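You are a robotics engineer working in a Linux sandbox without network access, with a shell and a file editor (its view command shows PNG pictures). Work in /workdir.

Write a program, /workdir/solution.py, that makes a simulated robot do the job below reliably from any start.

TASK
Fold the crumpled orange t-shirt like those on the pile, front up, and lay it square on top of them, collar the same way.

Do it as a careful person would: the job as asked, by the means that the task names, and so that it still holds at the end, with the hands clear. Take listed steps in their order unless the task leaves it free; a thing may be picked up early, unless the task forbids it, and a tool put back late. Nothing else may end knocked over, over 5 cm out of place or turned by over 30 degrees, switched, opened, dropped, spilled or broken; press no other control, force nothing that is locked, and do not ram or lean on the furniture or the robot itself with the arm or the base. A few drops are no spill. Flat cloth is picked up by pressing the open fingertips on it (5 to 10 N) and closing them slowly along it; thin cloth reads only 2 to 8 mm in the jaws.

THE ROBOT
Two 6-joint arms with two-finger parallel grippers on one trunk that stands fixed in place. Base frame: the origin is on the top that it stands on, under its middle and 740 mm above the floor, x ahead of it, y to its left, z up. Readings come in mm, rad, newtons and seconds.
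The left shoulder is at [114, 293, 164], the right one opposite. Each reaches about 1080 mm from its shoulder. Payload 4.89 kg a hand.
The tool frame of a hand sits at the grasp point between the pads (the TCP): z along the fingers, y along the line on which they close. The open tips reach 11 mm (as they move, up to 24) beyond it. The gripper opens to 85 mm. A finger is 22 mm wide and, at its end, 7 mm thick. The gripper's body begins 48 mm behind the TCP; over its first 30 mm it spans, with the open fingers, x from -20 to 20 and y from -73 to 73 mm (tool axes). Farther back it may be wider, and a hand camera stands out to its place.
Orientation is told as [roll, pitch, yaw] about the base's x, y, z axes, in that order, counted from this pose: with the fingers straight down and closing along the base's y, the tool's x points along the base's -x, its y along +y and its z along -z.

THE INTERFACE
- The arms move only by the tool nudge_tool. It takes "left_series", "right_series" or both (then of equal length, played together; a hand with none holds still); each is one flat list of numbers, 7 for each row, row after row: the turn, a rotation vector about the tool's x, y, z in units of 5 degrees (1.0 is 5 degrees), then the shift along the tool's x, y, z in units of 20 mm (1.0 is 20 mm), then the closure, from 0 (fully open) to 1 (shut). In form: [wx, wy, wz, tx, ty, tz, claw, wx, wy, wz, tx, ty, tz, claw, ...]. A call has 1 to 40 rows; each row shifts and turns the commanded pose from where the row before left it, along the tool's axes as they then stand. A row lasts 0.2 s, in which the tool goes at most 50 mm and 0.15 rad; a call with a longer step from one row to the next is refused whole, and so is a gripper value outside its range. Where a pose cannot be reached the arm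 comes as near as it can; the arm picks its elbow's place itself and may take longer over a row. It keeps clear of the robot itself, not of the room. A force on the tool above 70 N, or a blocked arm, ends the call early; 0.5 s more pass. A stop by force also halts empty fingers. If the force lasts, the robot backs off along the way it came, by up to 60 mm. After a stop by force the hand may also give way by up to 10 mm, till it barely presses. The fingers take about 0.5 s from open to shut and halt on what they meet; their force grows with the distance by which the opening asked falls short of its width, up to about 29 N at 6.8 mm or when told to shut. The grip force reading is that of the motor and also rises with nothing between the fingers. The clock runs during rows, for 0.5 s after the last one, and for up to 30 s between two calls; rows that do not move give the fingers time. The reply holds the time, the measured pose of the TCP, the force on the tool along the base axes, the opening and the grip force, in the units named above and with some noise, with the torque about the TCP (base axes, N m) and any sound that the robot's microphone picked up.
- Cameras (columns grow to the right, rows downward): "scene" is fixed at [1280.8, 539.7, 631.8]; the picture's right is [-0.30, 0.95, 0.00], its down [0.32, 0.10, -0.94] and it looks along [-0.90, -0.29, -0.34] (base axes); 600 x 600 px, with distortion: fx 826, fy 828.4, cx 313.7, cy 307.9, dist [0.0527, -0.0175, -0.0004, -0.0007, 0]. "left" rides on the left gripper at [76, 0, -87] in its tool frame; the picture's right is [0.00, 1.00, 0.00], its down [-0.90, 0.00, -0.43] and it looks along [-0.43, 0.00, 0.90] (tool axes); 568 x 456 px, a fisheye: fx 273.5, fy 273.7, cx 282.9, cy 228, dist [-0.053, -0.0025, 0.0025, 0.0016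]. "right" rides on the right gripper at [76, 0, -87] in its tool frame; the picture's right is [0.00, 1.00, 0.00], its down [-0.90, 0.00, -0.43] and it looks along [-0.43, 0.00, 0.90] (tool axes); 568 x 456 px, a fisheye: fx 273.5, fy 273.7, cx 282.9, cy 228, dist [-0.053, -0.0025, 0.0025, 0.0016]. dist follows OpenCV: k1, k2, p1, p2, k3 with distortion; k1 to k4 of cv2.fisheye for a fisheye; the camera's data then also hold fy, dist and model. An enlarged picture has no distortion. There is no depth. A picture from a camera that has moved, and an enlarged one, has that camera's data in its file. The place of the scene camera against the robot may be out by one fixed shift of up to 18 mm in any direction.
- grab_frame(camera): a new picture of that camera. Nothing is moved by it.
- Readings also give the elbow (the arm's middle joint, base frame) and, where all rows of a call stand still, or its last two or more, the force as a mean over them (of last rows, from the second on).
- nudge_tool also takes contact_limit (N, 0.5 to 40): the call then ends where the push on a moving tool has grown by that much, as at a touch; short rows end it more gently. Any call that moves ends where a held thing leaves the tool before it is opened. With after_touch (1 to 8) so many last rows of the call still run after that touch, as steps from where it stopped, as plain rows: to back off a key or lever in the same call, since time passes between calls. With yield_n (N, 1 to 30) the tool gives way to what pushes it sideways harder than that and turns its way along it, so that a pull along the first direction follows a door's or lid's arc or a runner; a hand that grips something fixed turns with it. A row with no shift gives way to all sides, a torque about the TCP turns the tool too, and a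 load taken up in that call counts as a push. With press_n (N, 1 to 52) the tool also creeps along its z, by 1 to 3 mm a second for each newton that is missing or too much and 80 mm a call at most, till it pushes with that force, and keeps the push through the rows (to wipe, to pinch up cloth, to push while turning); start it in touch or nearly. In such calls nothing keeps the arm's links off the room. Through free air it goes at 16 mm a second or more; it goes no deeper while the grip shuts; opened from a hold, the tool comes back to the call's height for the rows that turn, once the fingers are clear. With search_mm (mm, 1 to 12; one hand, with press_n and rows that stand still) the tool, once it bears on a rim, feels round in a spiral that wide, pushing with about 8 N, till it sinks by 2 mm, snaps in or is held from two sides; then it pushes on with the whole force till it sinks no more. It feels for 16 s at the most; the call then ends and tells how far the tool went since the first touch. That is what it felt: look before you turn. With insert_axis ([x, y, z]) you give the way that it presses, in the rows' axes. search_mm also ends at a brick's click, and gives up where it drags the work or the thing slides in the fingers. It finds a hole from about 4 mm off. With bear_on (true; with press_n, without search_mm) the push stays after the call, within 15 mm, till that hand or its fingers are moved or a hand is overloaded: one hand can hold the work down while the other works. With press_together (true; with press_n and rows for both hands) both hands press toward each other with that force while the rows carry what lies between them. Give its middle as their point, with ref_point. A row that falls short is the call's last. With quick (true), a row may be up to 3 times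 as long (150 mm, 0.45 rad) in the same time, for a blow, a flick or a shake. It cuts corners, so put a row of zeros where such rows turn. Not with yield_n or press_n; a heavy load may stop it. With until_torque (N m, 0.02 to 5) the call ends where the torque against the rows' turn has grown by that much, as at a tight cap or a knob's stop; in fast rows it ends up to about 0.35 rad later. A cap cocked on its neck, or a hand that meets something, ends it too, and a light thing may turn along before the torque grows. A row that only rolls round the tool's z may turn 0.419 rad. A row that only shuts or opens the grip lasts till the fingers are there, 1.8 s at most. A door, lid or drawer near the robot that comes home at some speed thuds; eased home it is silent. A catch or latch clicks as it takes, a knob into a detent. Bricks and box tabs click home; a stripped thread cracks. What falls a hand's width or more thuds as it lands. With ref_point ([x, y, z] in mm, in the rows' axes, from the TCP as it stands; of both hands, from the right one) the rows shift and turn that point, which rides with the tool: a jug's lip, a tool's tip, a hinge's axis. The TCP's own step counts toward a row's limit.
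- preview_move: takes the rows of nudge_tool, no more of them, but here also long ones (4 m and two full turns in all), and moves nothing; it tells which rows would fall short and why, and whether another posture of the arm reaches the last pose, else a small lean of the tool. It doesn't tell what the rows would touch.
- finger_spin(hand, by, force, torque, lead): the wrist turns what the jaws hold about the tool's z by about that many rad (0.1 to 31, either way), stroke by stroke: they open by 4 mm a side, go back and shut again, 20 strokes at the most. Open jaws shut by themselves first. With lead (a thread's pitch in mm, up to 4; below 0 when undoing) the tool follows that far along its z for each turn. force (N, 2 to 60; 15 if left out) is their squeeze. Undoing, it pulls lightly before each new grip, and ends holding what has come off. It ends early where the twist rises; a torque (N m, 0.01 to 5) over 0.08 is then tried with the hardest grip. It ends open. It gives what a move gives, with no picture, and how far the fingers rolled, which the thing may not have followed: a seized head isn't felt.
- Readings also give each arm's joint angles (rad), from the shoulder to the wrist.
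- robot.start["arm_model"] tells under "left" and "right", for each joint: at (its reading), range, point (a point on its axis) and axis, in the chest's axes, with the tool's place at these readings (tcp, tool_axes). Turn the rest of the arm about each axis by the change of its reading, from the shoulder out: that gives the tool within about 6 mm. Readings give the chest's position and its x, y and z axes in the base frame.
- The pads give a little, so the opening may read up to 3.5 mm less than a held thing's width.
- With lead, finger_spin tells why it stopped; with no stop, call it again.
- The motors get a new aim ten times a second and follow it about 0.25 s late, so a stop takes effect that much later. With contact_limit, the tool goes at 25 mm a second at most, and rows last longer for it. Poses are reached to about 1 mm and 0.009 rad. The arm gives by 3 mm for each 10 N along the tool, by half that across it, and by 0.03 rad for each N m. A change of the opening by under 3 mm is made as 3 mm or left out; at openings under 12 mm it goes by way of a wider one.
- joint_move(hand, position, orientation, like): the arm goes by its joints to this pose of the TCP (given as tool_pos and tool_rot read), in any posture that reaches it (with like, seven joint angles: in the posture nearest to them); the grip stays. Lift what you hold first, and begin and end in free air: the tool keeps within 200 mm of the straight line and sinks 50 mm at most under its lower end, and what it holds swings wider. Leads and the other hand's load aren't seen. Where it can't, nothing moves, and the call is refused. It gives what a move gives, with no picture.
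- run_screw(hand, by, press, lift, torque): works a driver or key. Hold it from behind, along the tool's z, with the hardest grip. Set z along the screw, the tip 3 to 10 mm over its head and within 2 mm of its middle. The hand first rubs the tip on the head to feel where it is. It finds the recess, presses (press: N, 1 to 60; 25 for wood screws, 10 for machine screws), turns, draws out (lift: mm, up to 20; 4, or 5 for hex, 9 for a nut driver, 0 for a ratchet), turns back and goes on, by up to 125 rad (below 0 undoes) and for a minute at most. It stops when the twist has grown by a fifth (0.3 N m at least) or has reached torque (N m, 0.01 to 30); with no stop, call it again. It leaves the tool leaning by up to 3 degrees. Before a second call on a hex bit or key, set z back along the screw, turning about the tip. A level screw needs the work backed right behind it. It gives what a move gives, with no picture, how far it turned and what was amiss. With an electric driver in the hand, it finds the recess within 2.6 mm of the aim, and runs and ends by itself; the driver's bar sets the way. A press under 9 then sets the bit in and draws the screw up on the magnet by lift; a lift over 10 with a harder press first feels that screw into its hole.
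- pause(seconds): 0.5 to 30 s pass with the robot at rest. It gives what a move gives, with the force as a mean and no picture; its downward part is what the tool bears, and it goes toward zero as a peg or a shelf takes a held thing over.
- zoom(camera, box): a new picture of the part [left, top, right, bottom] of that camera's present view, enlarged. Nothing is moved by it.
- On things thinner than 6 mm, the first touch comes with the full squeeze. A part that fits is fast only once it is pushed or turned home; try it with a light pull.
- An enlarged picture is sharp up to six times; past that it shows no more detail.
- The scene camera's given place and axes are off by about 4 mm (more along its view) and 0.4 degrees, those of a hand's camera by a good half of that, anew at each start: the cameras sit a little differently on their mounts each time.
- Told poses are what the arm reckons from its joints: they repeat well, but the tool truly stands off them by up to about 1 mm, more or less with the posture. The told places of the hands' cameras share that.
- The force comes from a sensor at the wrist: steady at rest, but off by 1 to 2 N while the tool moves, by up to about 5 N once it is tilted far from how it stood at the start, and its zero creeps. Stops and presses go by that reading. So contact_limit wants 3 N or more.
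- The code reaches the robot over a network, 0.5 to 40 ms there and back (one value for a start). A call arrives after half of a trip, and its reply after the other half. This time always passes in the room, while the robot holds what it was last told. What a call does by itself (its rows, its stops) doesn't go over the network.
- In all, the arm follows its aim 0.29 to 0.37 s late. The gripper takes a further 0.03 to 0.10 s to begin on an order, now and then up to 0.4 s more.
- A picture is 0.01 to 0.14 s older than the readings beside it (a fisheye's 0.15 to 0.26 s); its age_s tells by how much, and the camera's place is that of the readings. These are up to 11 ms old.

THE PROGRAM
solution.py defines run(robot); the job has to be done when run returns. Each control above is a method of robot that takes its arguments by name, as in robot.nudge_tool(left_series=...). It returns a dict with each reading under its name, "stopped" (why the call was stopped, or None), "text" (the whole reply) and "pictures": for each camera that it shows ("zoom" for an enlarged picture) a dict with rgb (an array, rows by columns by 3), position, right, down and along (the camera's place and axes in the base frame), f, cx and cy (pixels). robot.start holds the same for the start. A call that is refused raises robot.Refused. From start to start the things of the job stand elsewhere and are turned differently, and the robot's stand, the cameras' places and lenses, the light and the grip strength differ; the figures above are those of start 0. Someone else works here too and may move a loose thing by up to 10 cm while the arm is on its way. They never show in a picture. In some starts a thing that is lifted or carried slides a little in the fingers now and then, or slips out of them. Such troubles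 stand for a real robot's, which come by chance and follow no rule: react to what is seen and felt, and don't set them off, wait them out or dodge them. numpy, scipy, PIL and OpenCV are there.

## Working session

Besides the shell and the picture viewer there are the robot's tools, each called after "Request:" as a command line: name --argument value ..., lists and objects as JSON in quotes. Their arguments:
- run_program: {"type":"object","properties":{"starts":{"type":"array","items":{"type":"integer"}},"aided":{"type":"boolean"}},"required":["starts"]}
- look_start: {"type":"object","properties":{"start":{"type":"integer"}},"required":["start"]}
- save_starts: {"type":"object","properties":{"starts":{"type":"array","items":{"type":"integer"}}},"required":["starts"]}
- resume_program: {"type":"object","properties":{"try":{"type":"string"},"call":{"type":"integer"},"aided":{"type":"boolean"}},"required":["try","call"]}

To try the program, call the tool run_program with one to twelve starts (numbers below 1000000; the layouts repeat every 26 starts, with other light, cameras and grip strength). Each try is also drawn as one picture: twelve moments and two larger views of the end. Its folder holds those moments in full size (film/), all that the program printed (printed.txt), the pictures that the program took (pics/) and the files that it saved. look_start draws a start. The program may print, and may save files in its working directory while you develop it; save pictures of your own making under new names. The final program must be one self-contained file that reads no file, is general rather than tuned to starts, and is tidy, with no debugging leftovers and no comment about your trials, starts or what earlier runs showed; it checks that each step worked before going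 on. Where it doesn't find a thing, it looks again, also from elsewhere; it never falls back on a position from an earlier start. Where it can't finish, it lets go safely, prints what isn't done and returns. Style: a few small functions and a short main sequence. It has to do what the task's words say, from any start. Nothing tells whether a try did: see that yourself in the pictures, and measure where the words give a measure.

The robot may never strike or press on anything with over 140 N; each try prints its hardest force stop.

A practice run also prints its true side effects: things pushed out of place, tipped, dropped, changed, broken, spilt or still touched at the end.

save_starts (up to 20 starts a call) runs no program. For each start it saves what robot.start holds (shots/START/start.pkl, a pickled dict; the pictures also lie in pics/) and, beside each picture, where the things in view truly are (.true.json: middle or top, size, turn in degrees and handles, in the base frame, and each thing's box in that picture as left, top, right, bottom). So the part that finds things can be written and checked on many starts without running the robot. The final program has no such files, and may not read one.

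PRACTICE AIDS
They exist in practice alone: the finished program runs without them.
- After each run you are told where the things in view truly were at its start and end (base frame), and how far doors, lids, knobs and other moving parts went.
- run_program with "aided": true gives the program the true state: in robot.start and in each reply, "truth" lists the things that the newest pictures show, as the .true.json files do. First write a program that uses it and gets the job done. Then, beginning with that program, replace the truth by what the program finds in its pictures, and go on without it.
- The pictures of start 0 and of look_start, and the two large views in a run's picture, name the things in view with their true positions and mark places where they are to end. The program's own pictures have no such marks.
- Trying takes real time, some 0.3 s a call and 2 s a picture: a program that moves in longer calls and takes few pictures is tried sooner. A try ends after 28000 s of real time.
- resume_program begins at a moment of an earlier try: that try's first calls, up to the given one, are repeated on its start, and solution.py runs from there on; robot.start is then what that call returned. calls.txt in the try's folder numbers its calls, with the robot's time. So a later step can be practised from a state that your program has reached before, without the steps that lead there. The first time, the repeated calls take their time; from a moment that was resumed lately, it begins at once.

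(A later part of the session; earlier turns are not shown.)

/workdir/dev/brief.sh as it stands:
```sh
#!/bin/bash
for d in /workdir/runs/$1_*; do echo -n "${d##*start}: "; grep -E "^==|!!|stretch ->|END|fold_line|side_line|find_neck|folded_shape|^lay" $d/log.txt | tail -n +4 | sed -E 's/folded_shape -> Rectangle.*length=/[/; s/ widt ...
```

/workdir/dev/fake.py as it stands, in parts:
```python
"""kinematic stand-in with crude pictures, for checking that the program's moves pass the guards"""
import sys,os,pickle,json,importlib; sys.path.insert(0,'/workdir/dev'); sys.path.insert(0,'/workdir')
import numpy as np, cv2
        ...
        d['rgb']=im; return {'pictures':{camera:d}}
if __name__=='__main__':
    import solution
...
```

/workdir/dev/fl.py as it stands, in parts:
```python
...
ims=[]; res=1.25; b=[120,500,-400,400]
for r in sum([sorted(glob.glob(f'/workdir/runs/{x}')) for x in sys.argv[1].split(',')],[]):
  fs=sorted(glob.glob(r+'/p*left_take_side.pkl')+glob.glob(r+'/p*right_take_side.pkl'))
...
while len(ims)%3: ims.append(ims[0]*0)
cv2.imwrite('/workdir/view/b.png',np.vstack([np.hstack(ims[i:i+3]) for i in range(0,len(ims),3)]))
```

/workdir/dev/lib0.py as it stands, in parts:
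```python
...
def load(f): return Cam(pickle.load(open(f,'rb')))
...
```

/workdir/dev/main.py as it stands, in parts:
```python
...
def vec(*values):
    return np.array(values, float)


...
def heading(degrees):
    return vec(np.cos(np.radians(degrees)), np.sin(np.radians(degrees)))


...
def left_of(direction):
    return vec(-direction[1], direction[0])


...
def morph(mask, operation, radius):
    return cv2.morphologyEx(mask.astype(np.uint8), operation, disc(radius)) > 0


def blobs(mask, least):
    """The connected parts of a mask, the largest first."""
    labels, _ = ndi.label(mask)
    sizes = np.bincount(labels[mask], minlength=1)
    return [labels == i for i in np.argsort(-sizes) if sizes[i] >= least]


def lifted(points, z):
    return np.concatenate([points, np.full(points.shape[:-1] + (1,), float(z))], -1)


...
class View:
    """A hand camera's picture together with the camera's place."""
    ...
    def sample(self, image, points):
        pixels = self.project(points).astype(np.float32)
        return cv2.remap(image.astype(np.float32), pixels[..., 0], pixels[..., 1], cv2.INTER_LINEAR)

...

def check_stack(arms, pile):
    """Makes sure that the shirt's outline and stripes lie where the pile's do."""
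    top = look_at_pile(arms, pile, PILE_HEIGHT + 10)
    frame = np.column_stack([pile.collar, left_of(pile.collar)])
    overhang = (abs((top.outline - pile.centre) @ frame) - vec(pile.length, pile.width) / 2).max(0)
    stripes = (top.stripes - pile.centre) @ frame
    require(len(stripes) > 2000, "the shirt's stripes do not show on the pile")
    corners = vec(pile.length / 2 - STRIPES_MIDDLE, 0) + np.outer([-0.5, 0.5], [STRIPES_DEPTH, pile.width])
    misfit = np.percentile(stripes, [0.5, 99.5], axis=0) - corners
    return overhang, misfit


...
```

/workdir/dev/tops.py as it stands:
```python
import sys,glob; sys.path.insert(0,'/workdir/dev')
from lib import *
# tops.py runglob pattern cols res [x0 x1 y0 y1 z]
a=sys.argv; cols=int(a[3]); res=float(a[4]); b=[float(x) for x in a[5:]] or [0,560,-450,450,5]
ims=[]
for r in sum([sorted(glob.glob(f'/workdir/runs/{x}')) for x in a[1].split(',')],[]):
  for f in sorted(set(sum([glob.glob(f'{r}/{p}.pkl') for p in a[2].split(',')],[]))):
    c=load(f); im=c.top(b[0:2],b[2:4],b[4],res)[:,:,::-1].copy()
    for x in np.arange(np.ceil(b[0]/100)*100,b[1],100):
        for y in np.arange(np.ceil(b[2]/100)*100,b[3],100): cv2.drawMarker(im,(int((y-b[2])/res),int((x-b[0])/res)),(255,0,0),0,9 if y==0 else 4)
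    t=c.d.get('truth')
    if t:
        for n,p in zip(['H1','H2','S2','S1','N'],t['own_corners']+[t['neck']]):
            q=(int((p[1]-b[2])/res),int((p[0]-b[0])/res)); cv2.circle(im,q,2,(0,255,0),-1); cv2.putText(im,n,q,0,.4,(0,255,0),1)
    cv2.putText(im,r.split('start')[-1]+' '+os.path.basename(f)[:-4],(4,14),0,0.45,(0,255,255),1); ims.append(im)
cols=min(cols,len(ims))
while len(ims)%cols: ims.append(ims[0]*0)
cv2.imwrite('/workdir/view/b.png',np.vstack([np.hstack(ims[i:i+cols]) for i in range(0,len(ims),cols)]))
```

View /workdir/view/a.png

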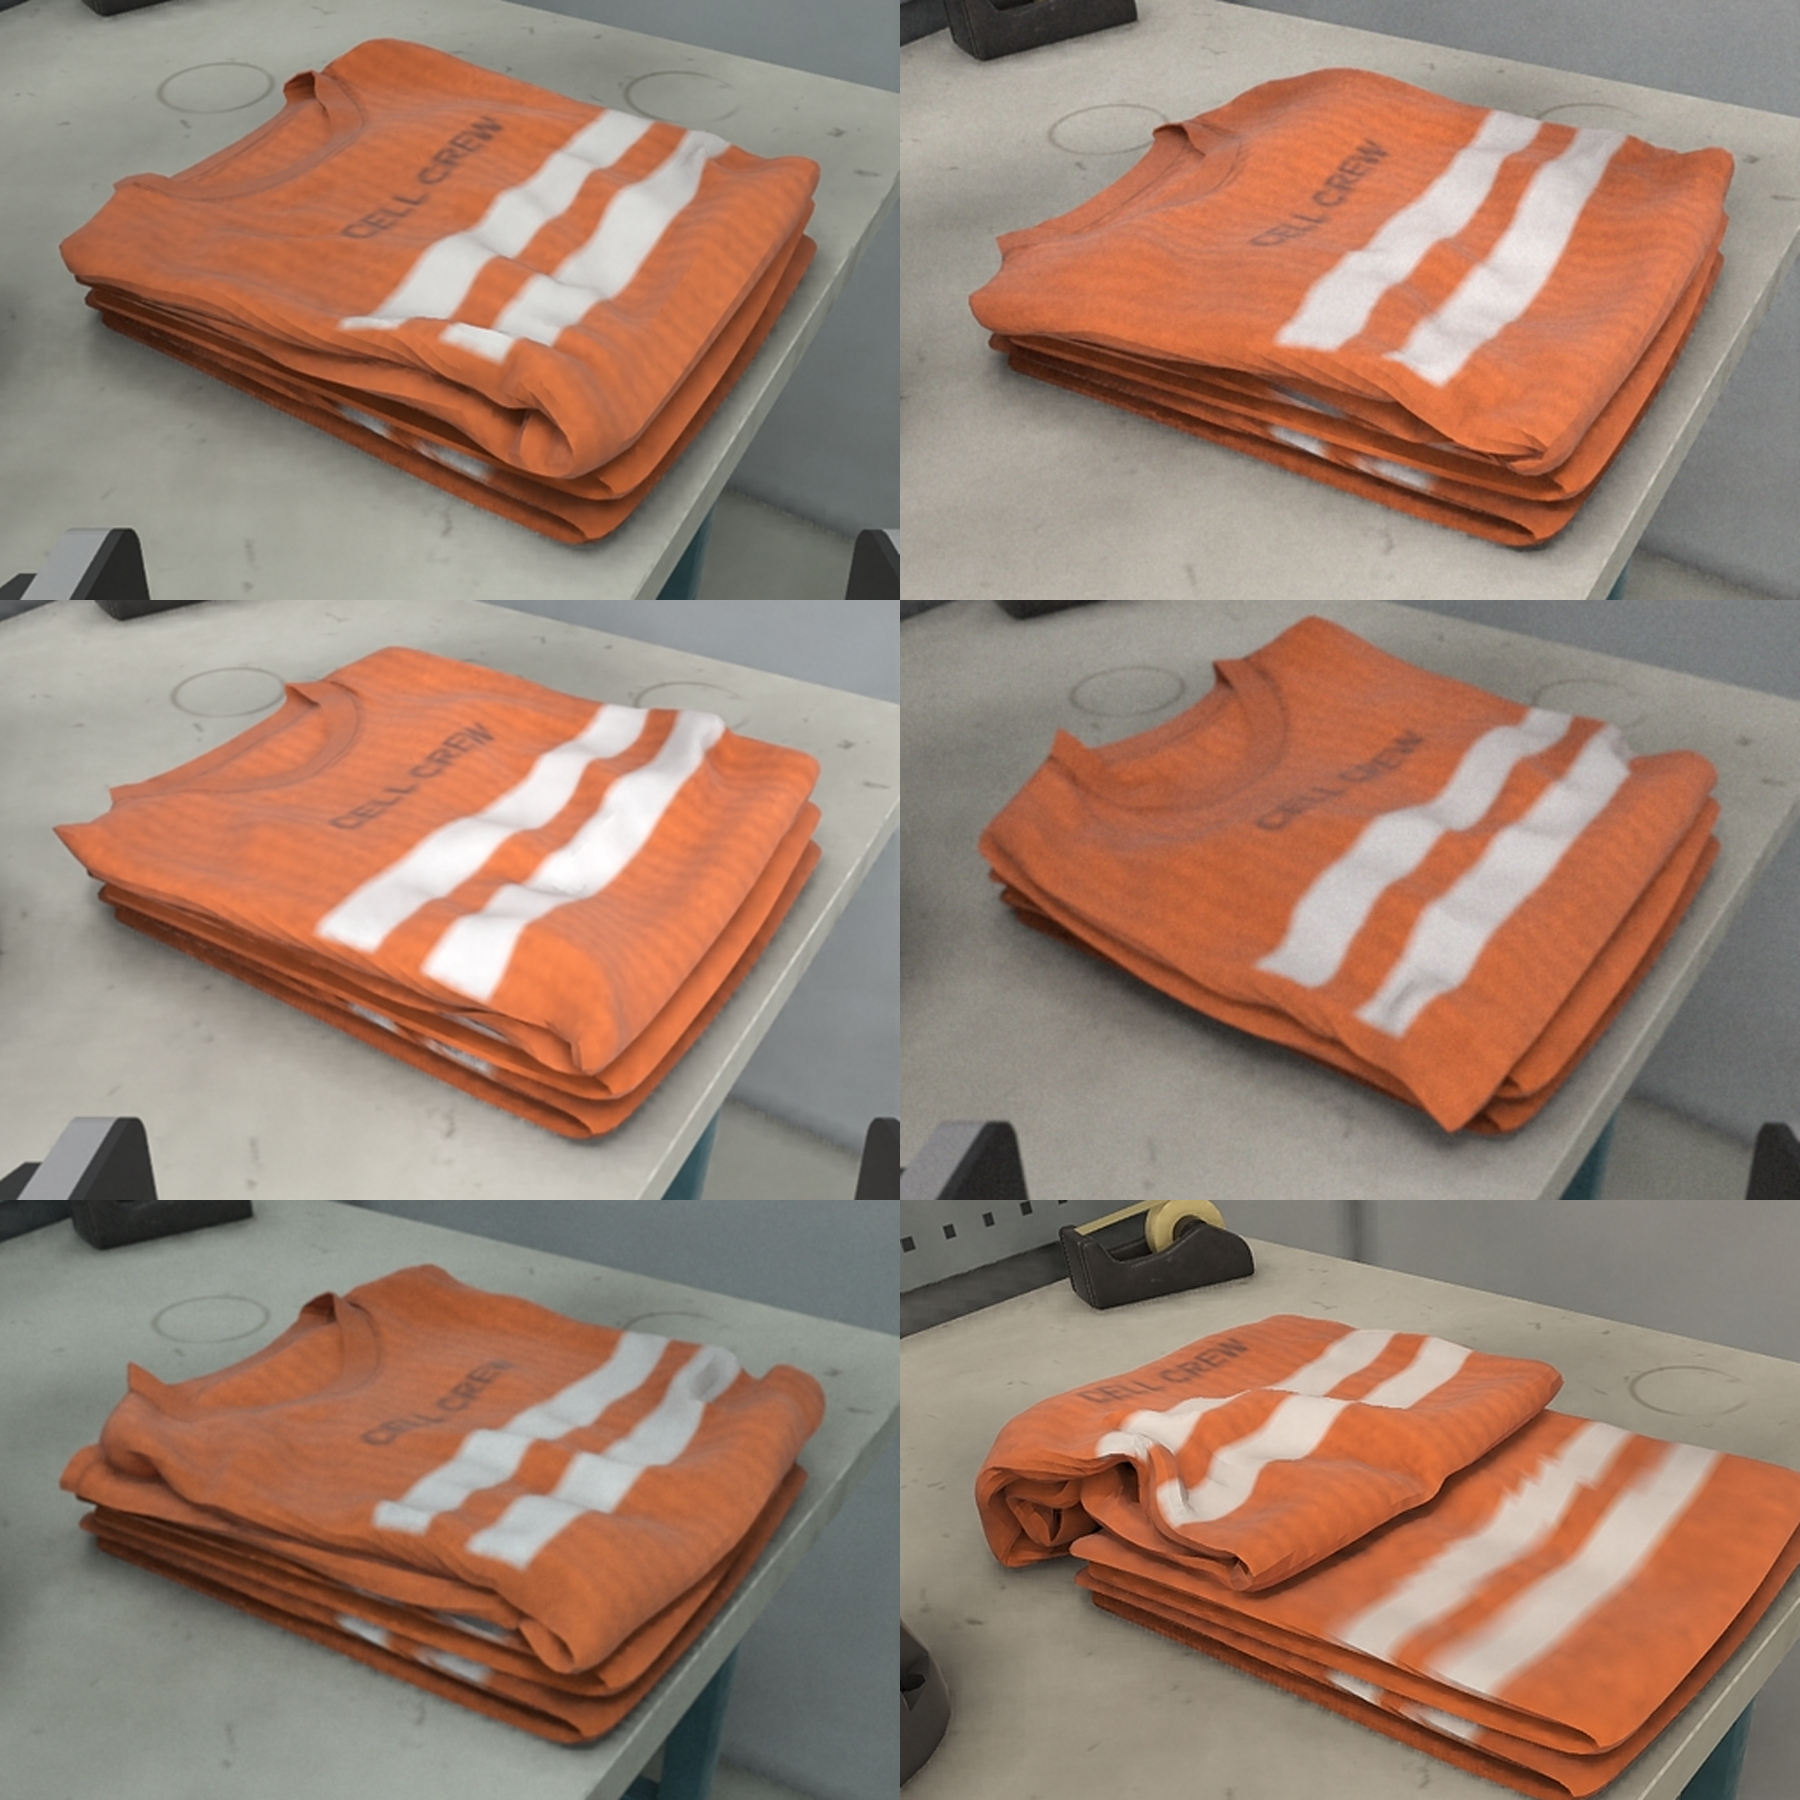

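```bash
cd /workdir && ls runs/024_start2/pics | tail -8; cat runs/024_start2/pics/$(ls runs/024_start2/pics | grep json | tail -1); ls runs/024_start2/film; cat > dev/judge.py <<'EOF'
"""judge.py runglob : the last top views of a try, carved against each other, in the true pile's frame"""
import sys,glob,pickle,os; sys.path.insert(0,'/workdir/dev')
from main import *
np.set_printoptions(suppress=True,precision=0,linewidth=200)
def judge(name,views,pile,top=None):
    c=heading(pile[2]+90); o=vec(*pile[:2])-8*c; F=np.array([-c,-left_of(c)])
    u,v=np.meshgrid(np.arange(-230,231.),np.arange(-200,201.),indexing='ij'); P=lifted(o+np.dstack([u,v])@F,52)
    M=[ndi.binary_fill_holes(morph(w.sample(w.orange,P)>.5,cv2.MORPH_CLOSE,40)) for w in views]; m=blobs(np.all(M,0),99)[0]
    w=views[0]; im=np.dstack([w.sample(w.rgb[...,k],P) for k in (2,1,0)]).astype(np.uint8).copy()
    cv2.rectangle(im,(60,55),(340,405),(255,0,0)); cv2.rectangle(im,(35,30),(365,430),(0,160,0))
    U,V=u[m],v[m]; rows=[(v[i][m[i]].min(),v[i][m[i]].max()) for i in range(110,380,10) if m[i].any()]; med=np.median(rows,0)
    t=f'{name} {np.ptp(U):.0f}x{np.ptp(V):.0f} top {-175-U.min():+.0f} end {U.max()-175:+.0f} sides {-140-V.min():+.0f} {V.max()-140:+.0f}'
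    print(t,'median sides',med*[-1,1]-140,'fill %.2f'%(m.sum()/np.ptp(U)/np.ptp(V)),'top_z',top); cv2.putText(im,t,(3,14),0,.42,(0,255,255),1); return im
def sheet(ims,cols=4):
    cols=min(cols,len(ims))
    while len(ims)%cols: ims.append(ims[0]*0)
    cv2.imwrite('/workdir/view/b.png',np.vstack([np.hstack(ims[i:i+cols]) for i in range(0,len(ims),cols)]))
if __name__=='__main__':
    ims=[]
    for r in sum([sorted(glob.glob(f'/workdir/runs/{x}')) for x in sys.argv[1].split(',')],[]):
        D=[pickle.load(open(f,'rb')) for f in sorted(glob.glob(r+'/p*_inspect.pkl'))]
        piles=[t for d in D for t in d.get('things') or [] if 'folded' in t['name'] and t['centre'][2]>20]
        if not piles or 'check_stack' not in open(r+'/log.txt').read(): continue
        ims.append(judge(r.split('start')[-1],[View(d) for d in D[::-1][:2]],[*piles[-1]['centre'][:2],piles[-1]['yaw']],D[-1]['truth']['top_z']))
    sheet(ims)
EOF
python dev/judge.py '024_*'
```

```text
110_zoom.json
110_zoom.png
111_zoom.json
111_zoom.png
113_left.json
113_left.png
115_left.json
115_left.png
{"position": [280.6, 668.6, 498.7], "right": [0.0, 1.0, -0.0029], "down": [0.9644, 0.0007, 0.2644], "along": [0.2644, -0.0029, -0.9644], "f": 273.5, "cx": 282.9, "cy": 228.0, "fy": 273.7, "dist": [-0.053, -0.0025, 0.0025, 0.0016], "model": "fisheye", "age_s": 0.186}00_0s.png
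01_12s.png
02_27s.png
03_39s.png
04_54s.png
05_70s.png
06_91s.png
07_107s.png
08_127s.png
09_146s.png
10_165s.png
11_179s.png
13 349x303 top +11 end -12 sides +14 +9 median sides [11.  0.] fill 0.90 top_z 80.0
2 340x296 top -6 end -4 sides +15 +1 median sides [ 8. -6.] fill 0.90 top_z 84.0
21 337x311 top -1 end -12 sides +20 +11 median sides [14.  2.] fill 0.90 top_z 95.0
5 350x315 top +9 end -9 sides +9 +26 median sides [ 7. 10.] fill 0.89 top_z 77.0
6 354x305 top +2 end +2 sides +9 +16 median sides [0. 3.] fill 0.87 top_z 80.0
```

View /workdir/view/b.png

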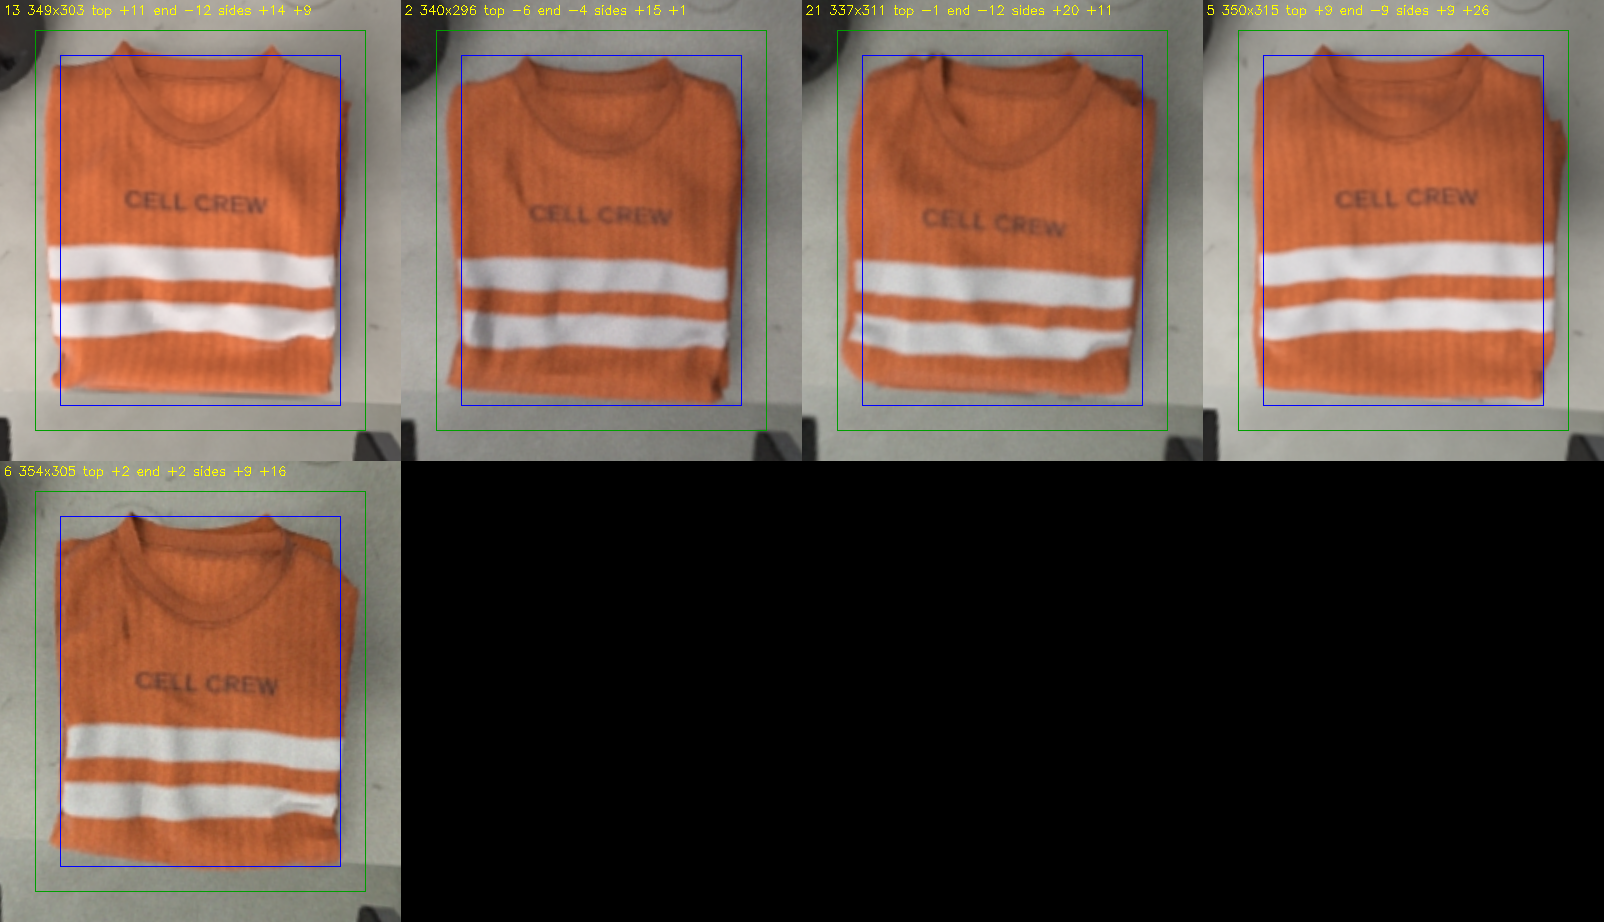

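```bash
cd /workdir && python dev/tops.py '024_*' '*left_take_cross_fold' 3 1.25 60 480 -400 400 12; cp view/b.png view/a.png; python dev/tops.py '024_*' '*left_take_packet' 4 1.0 50 500 -290 170 15
```

```text
(no output)
```

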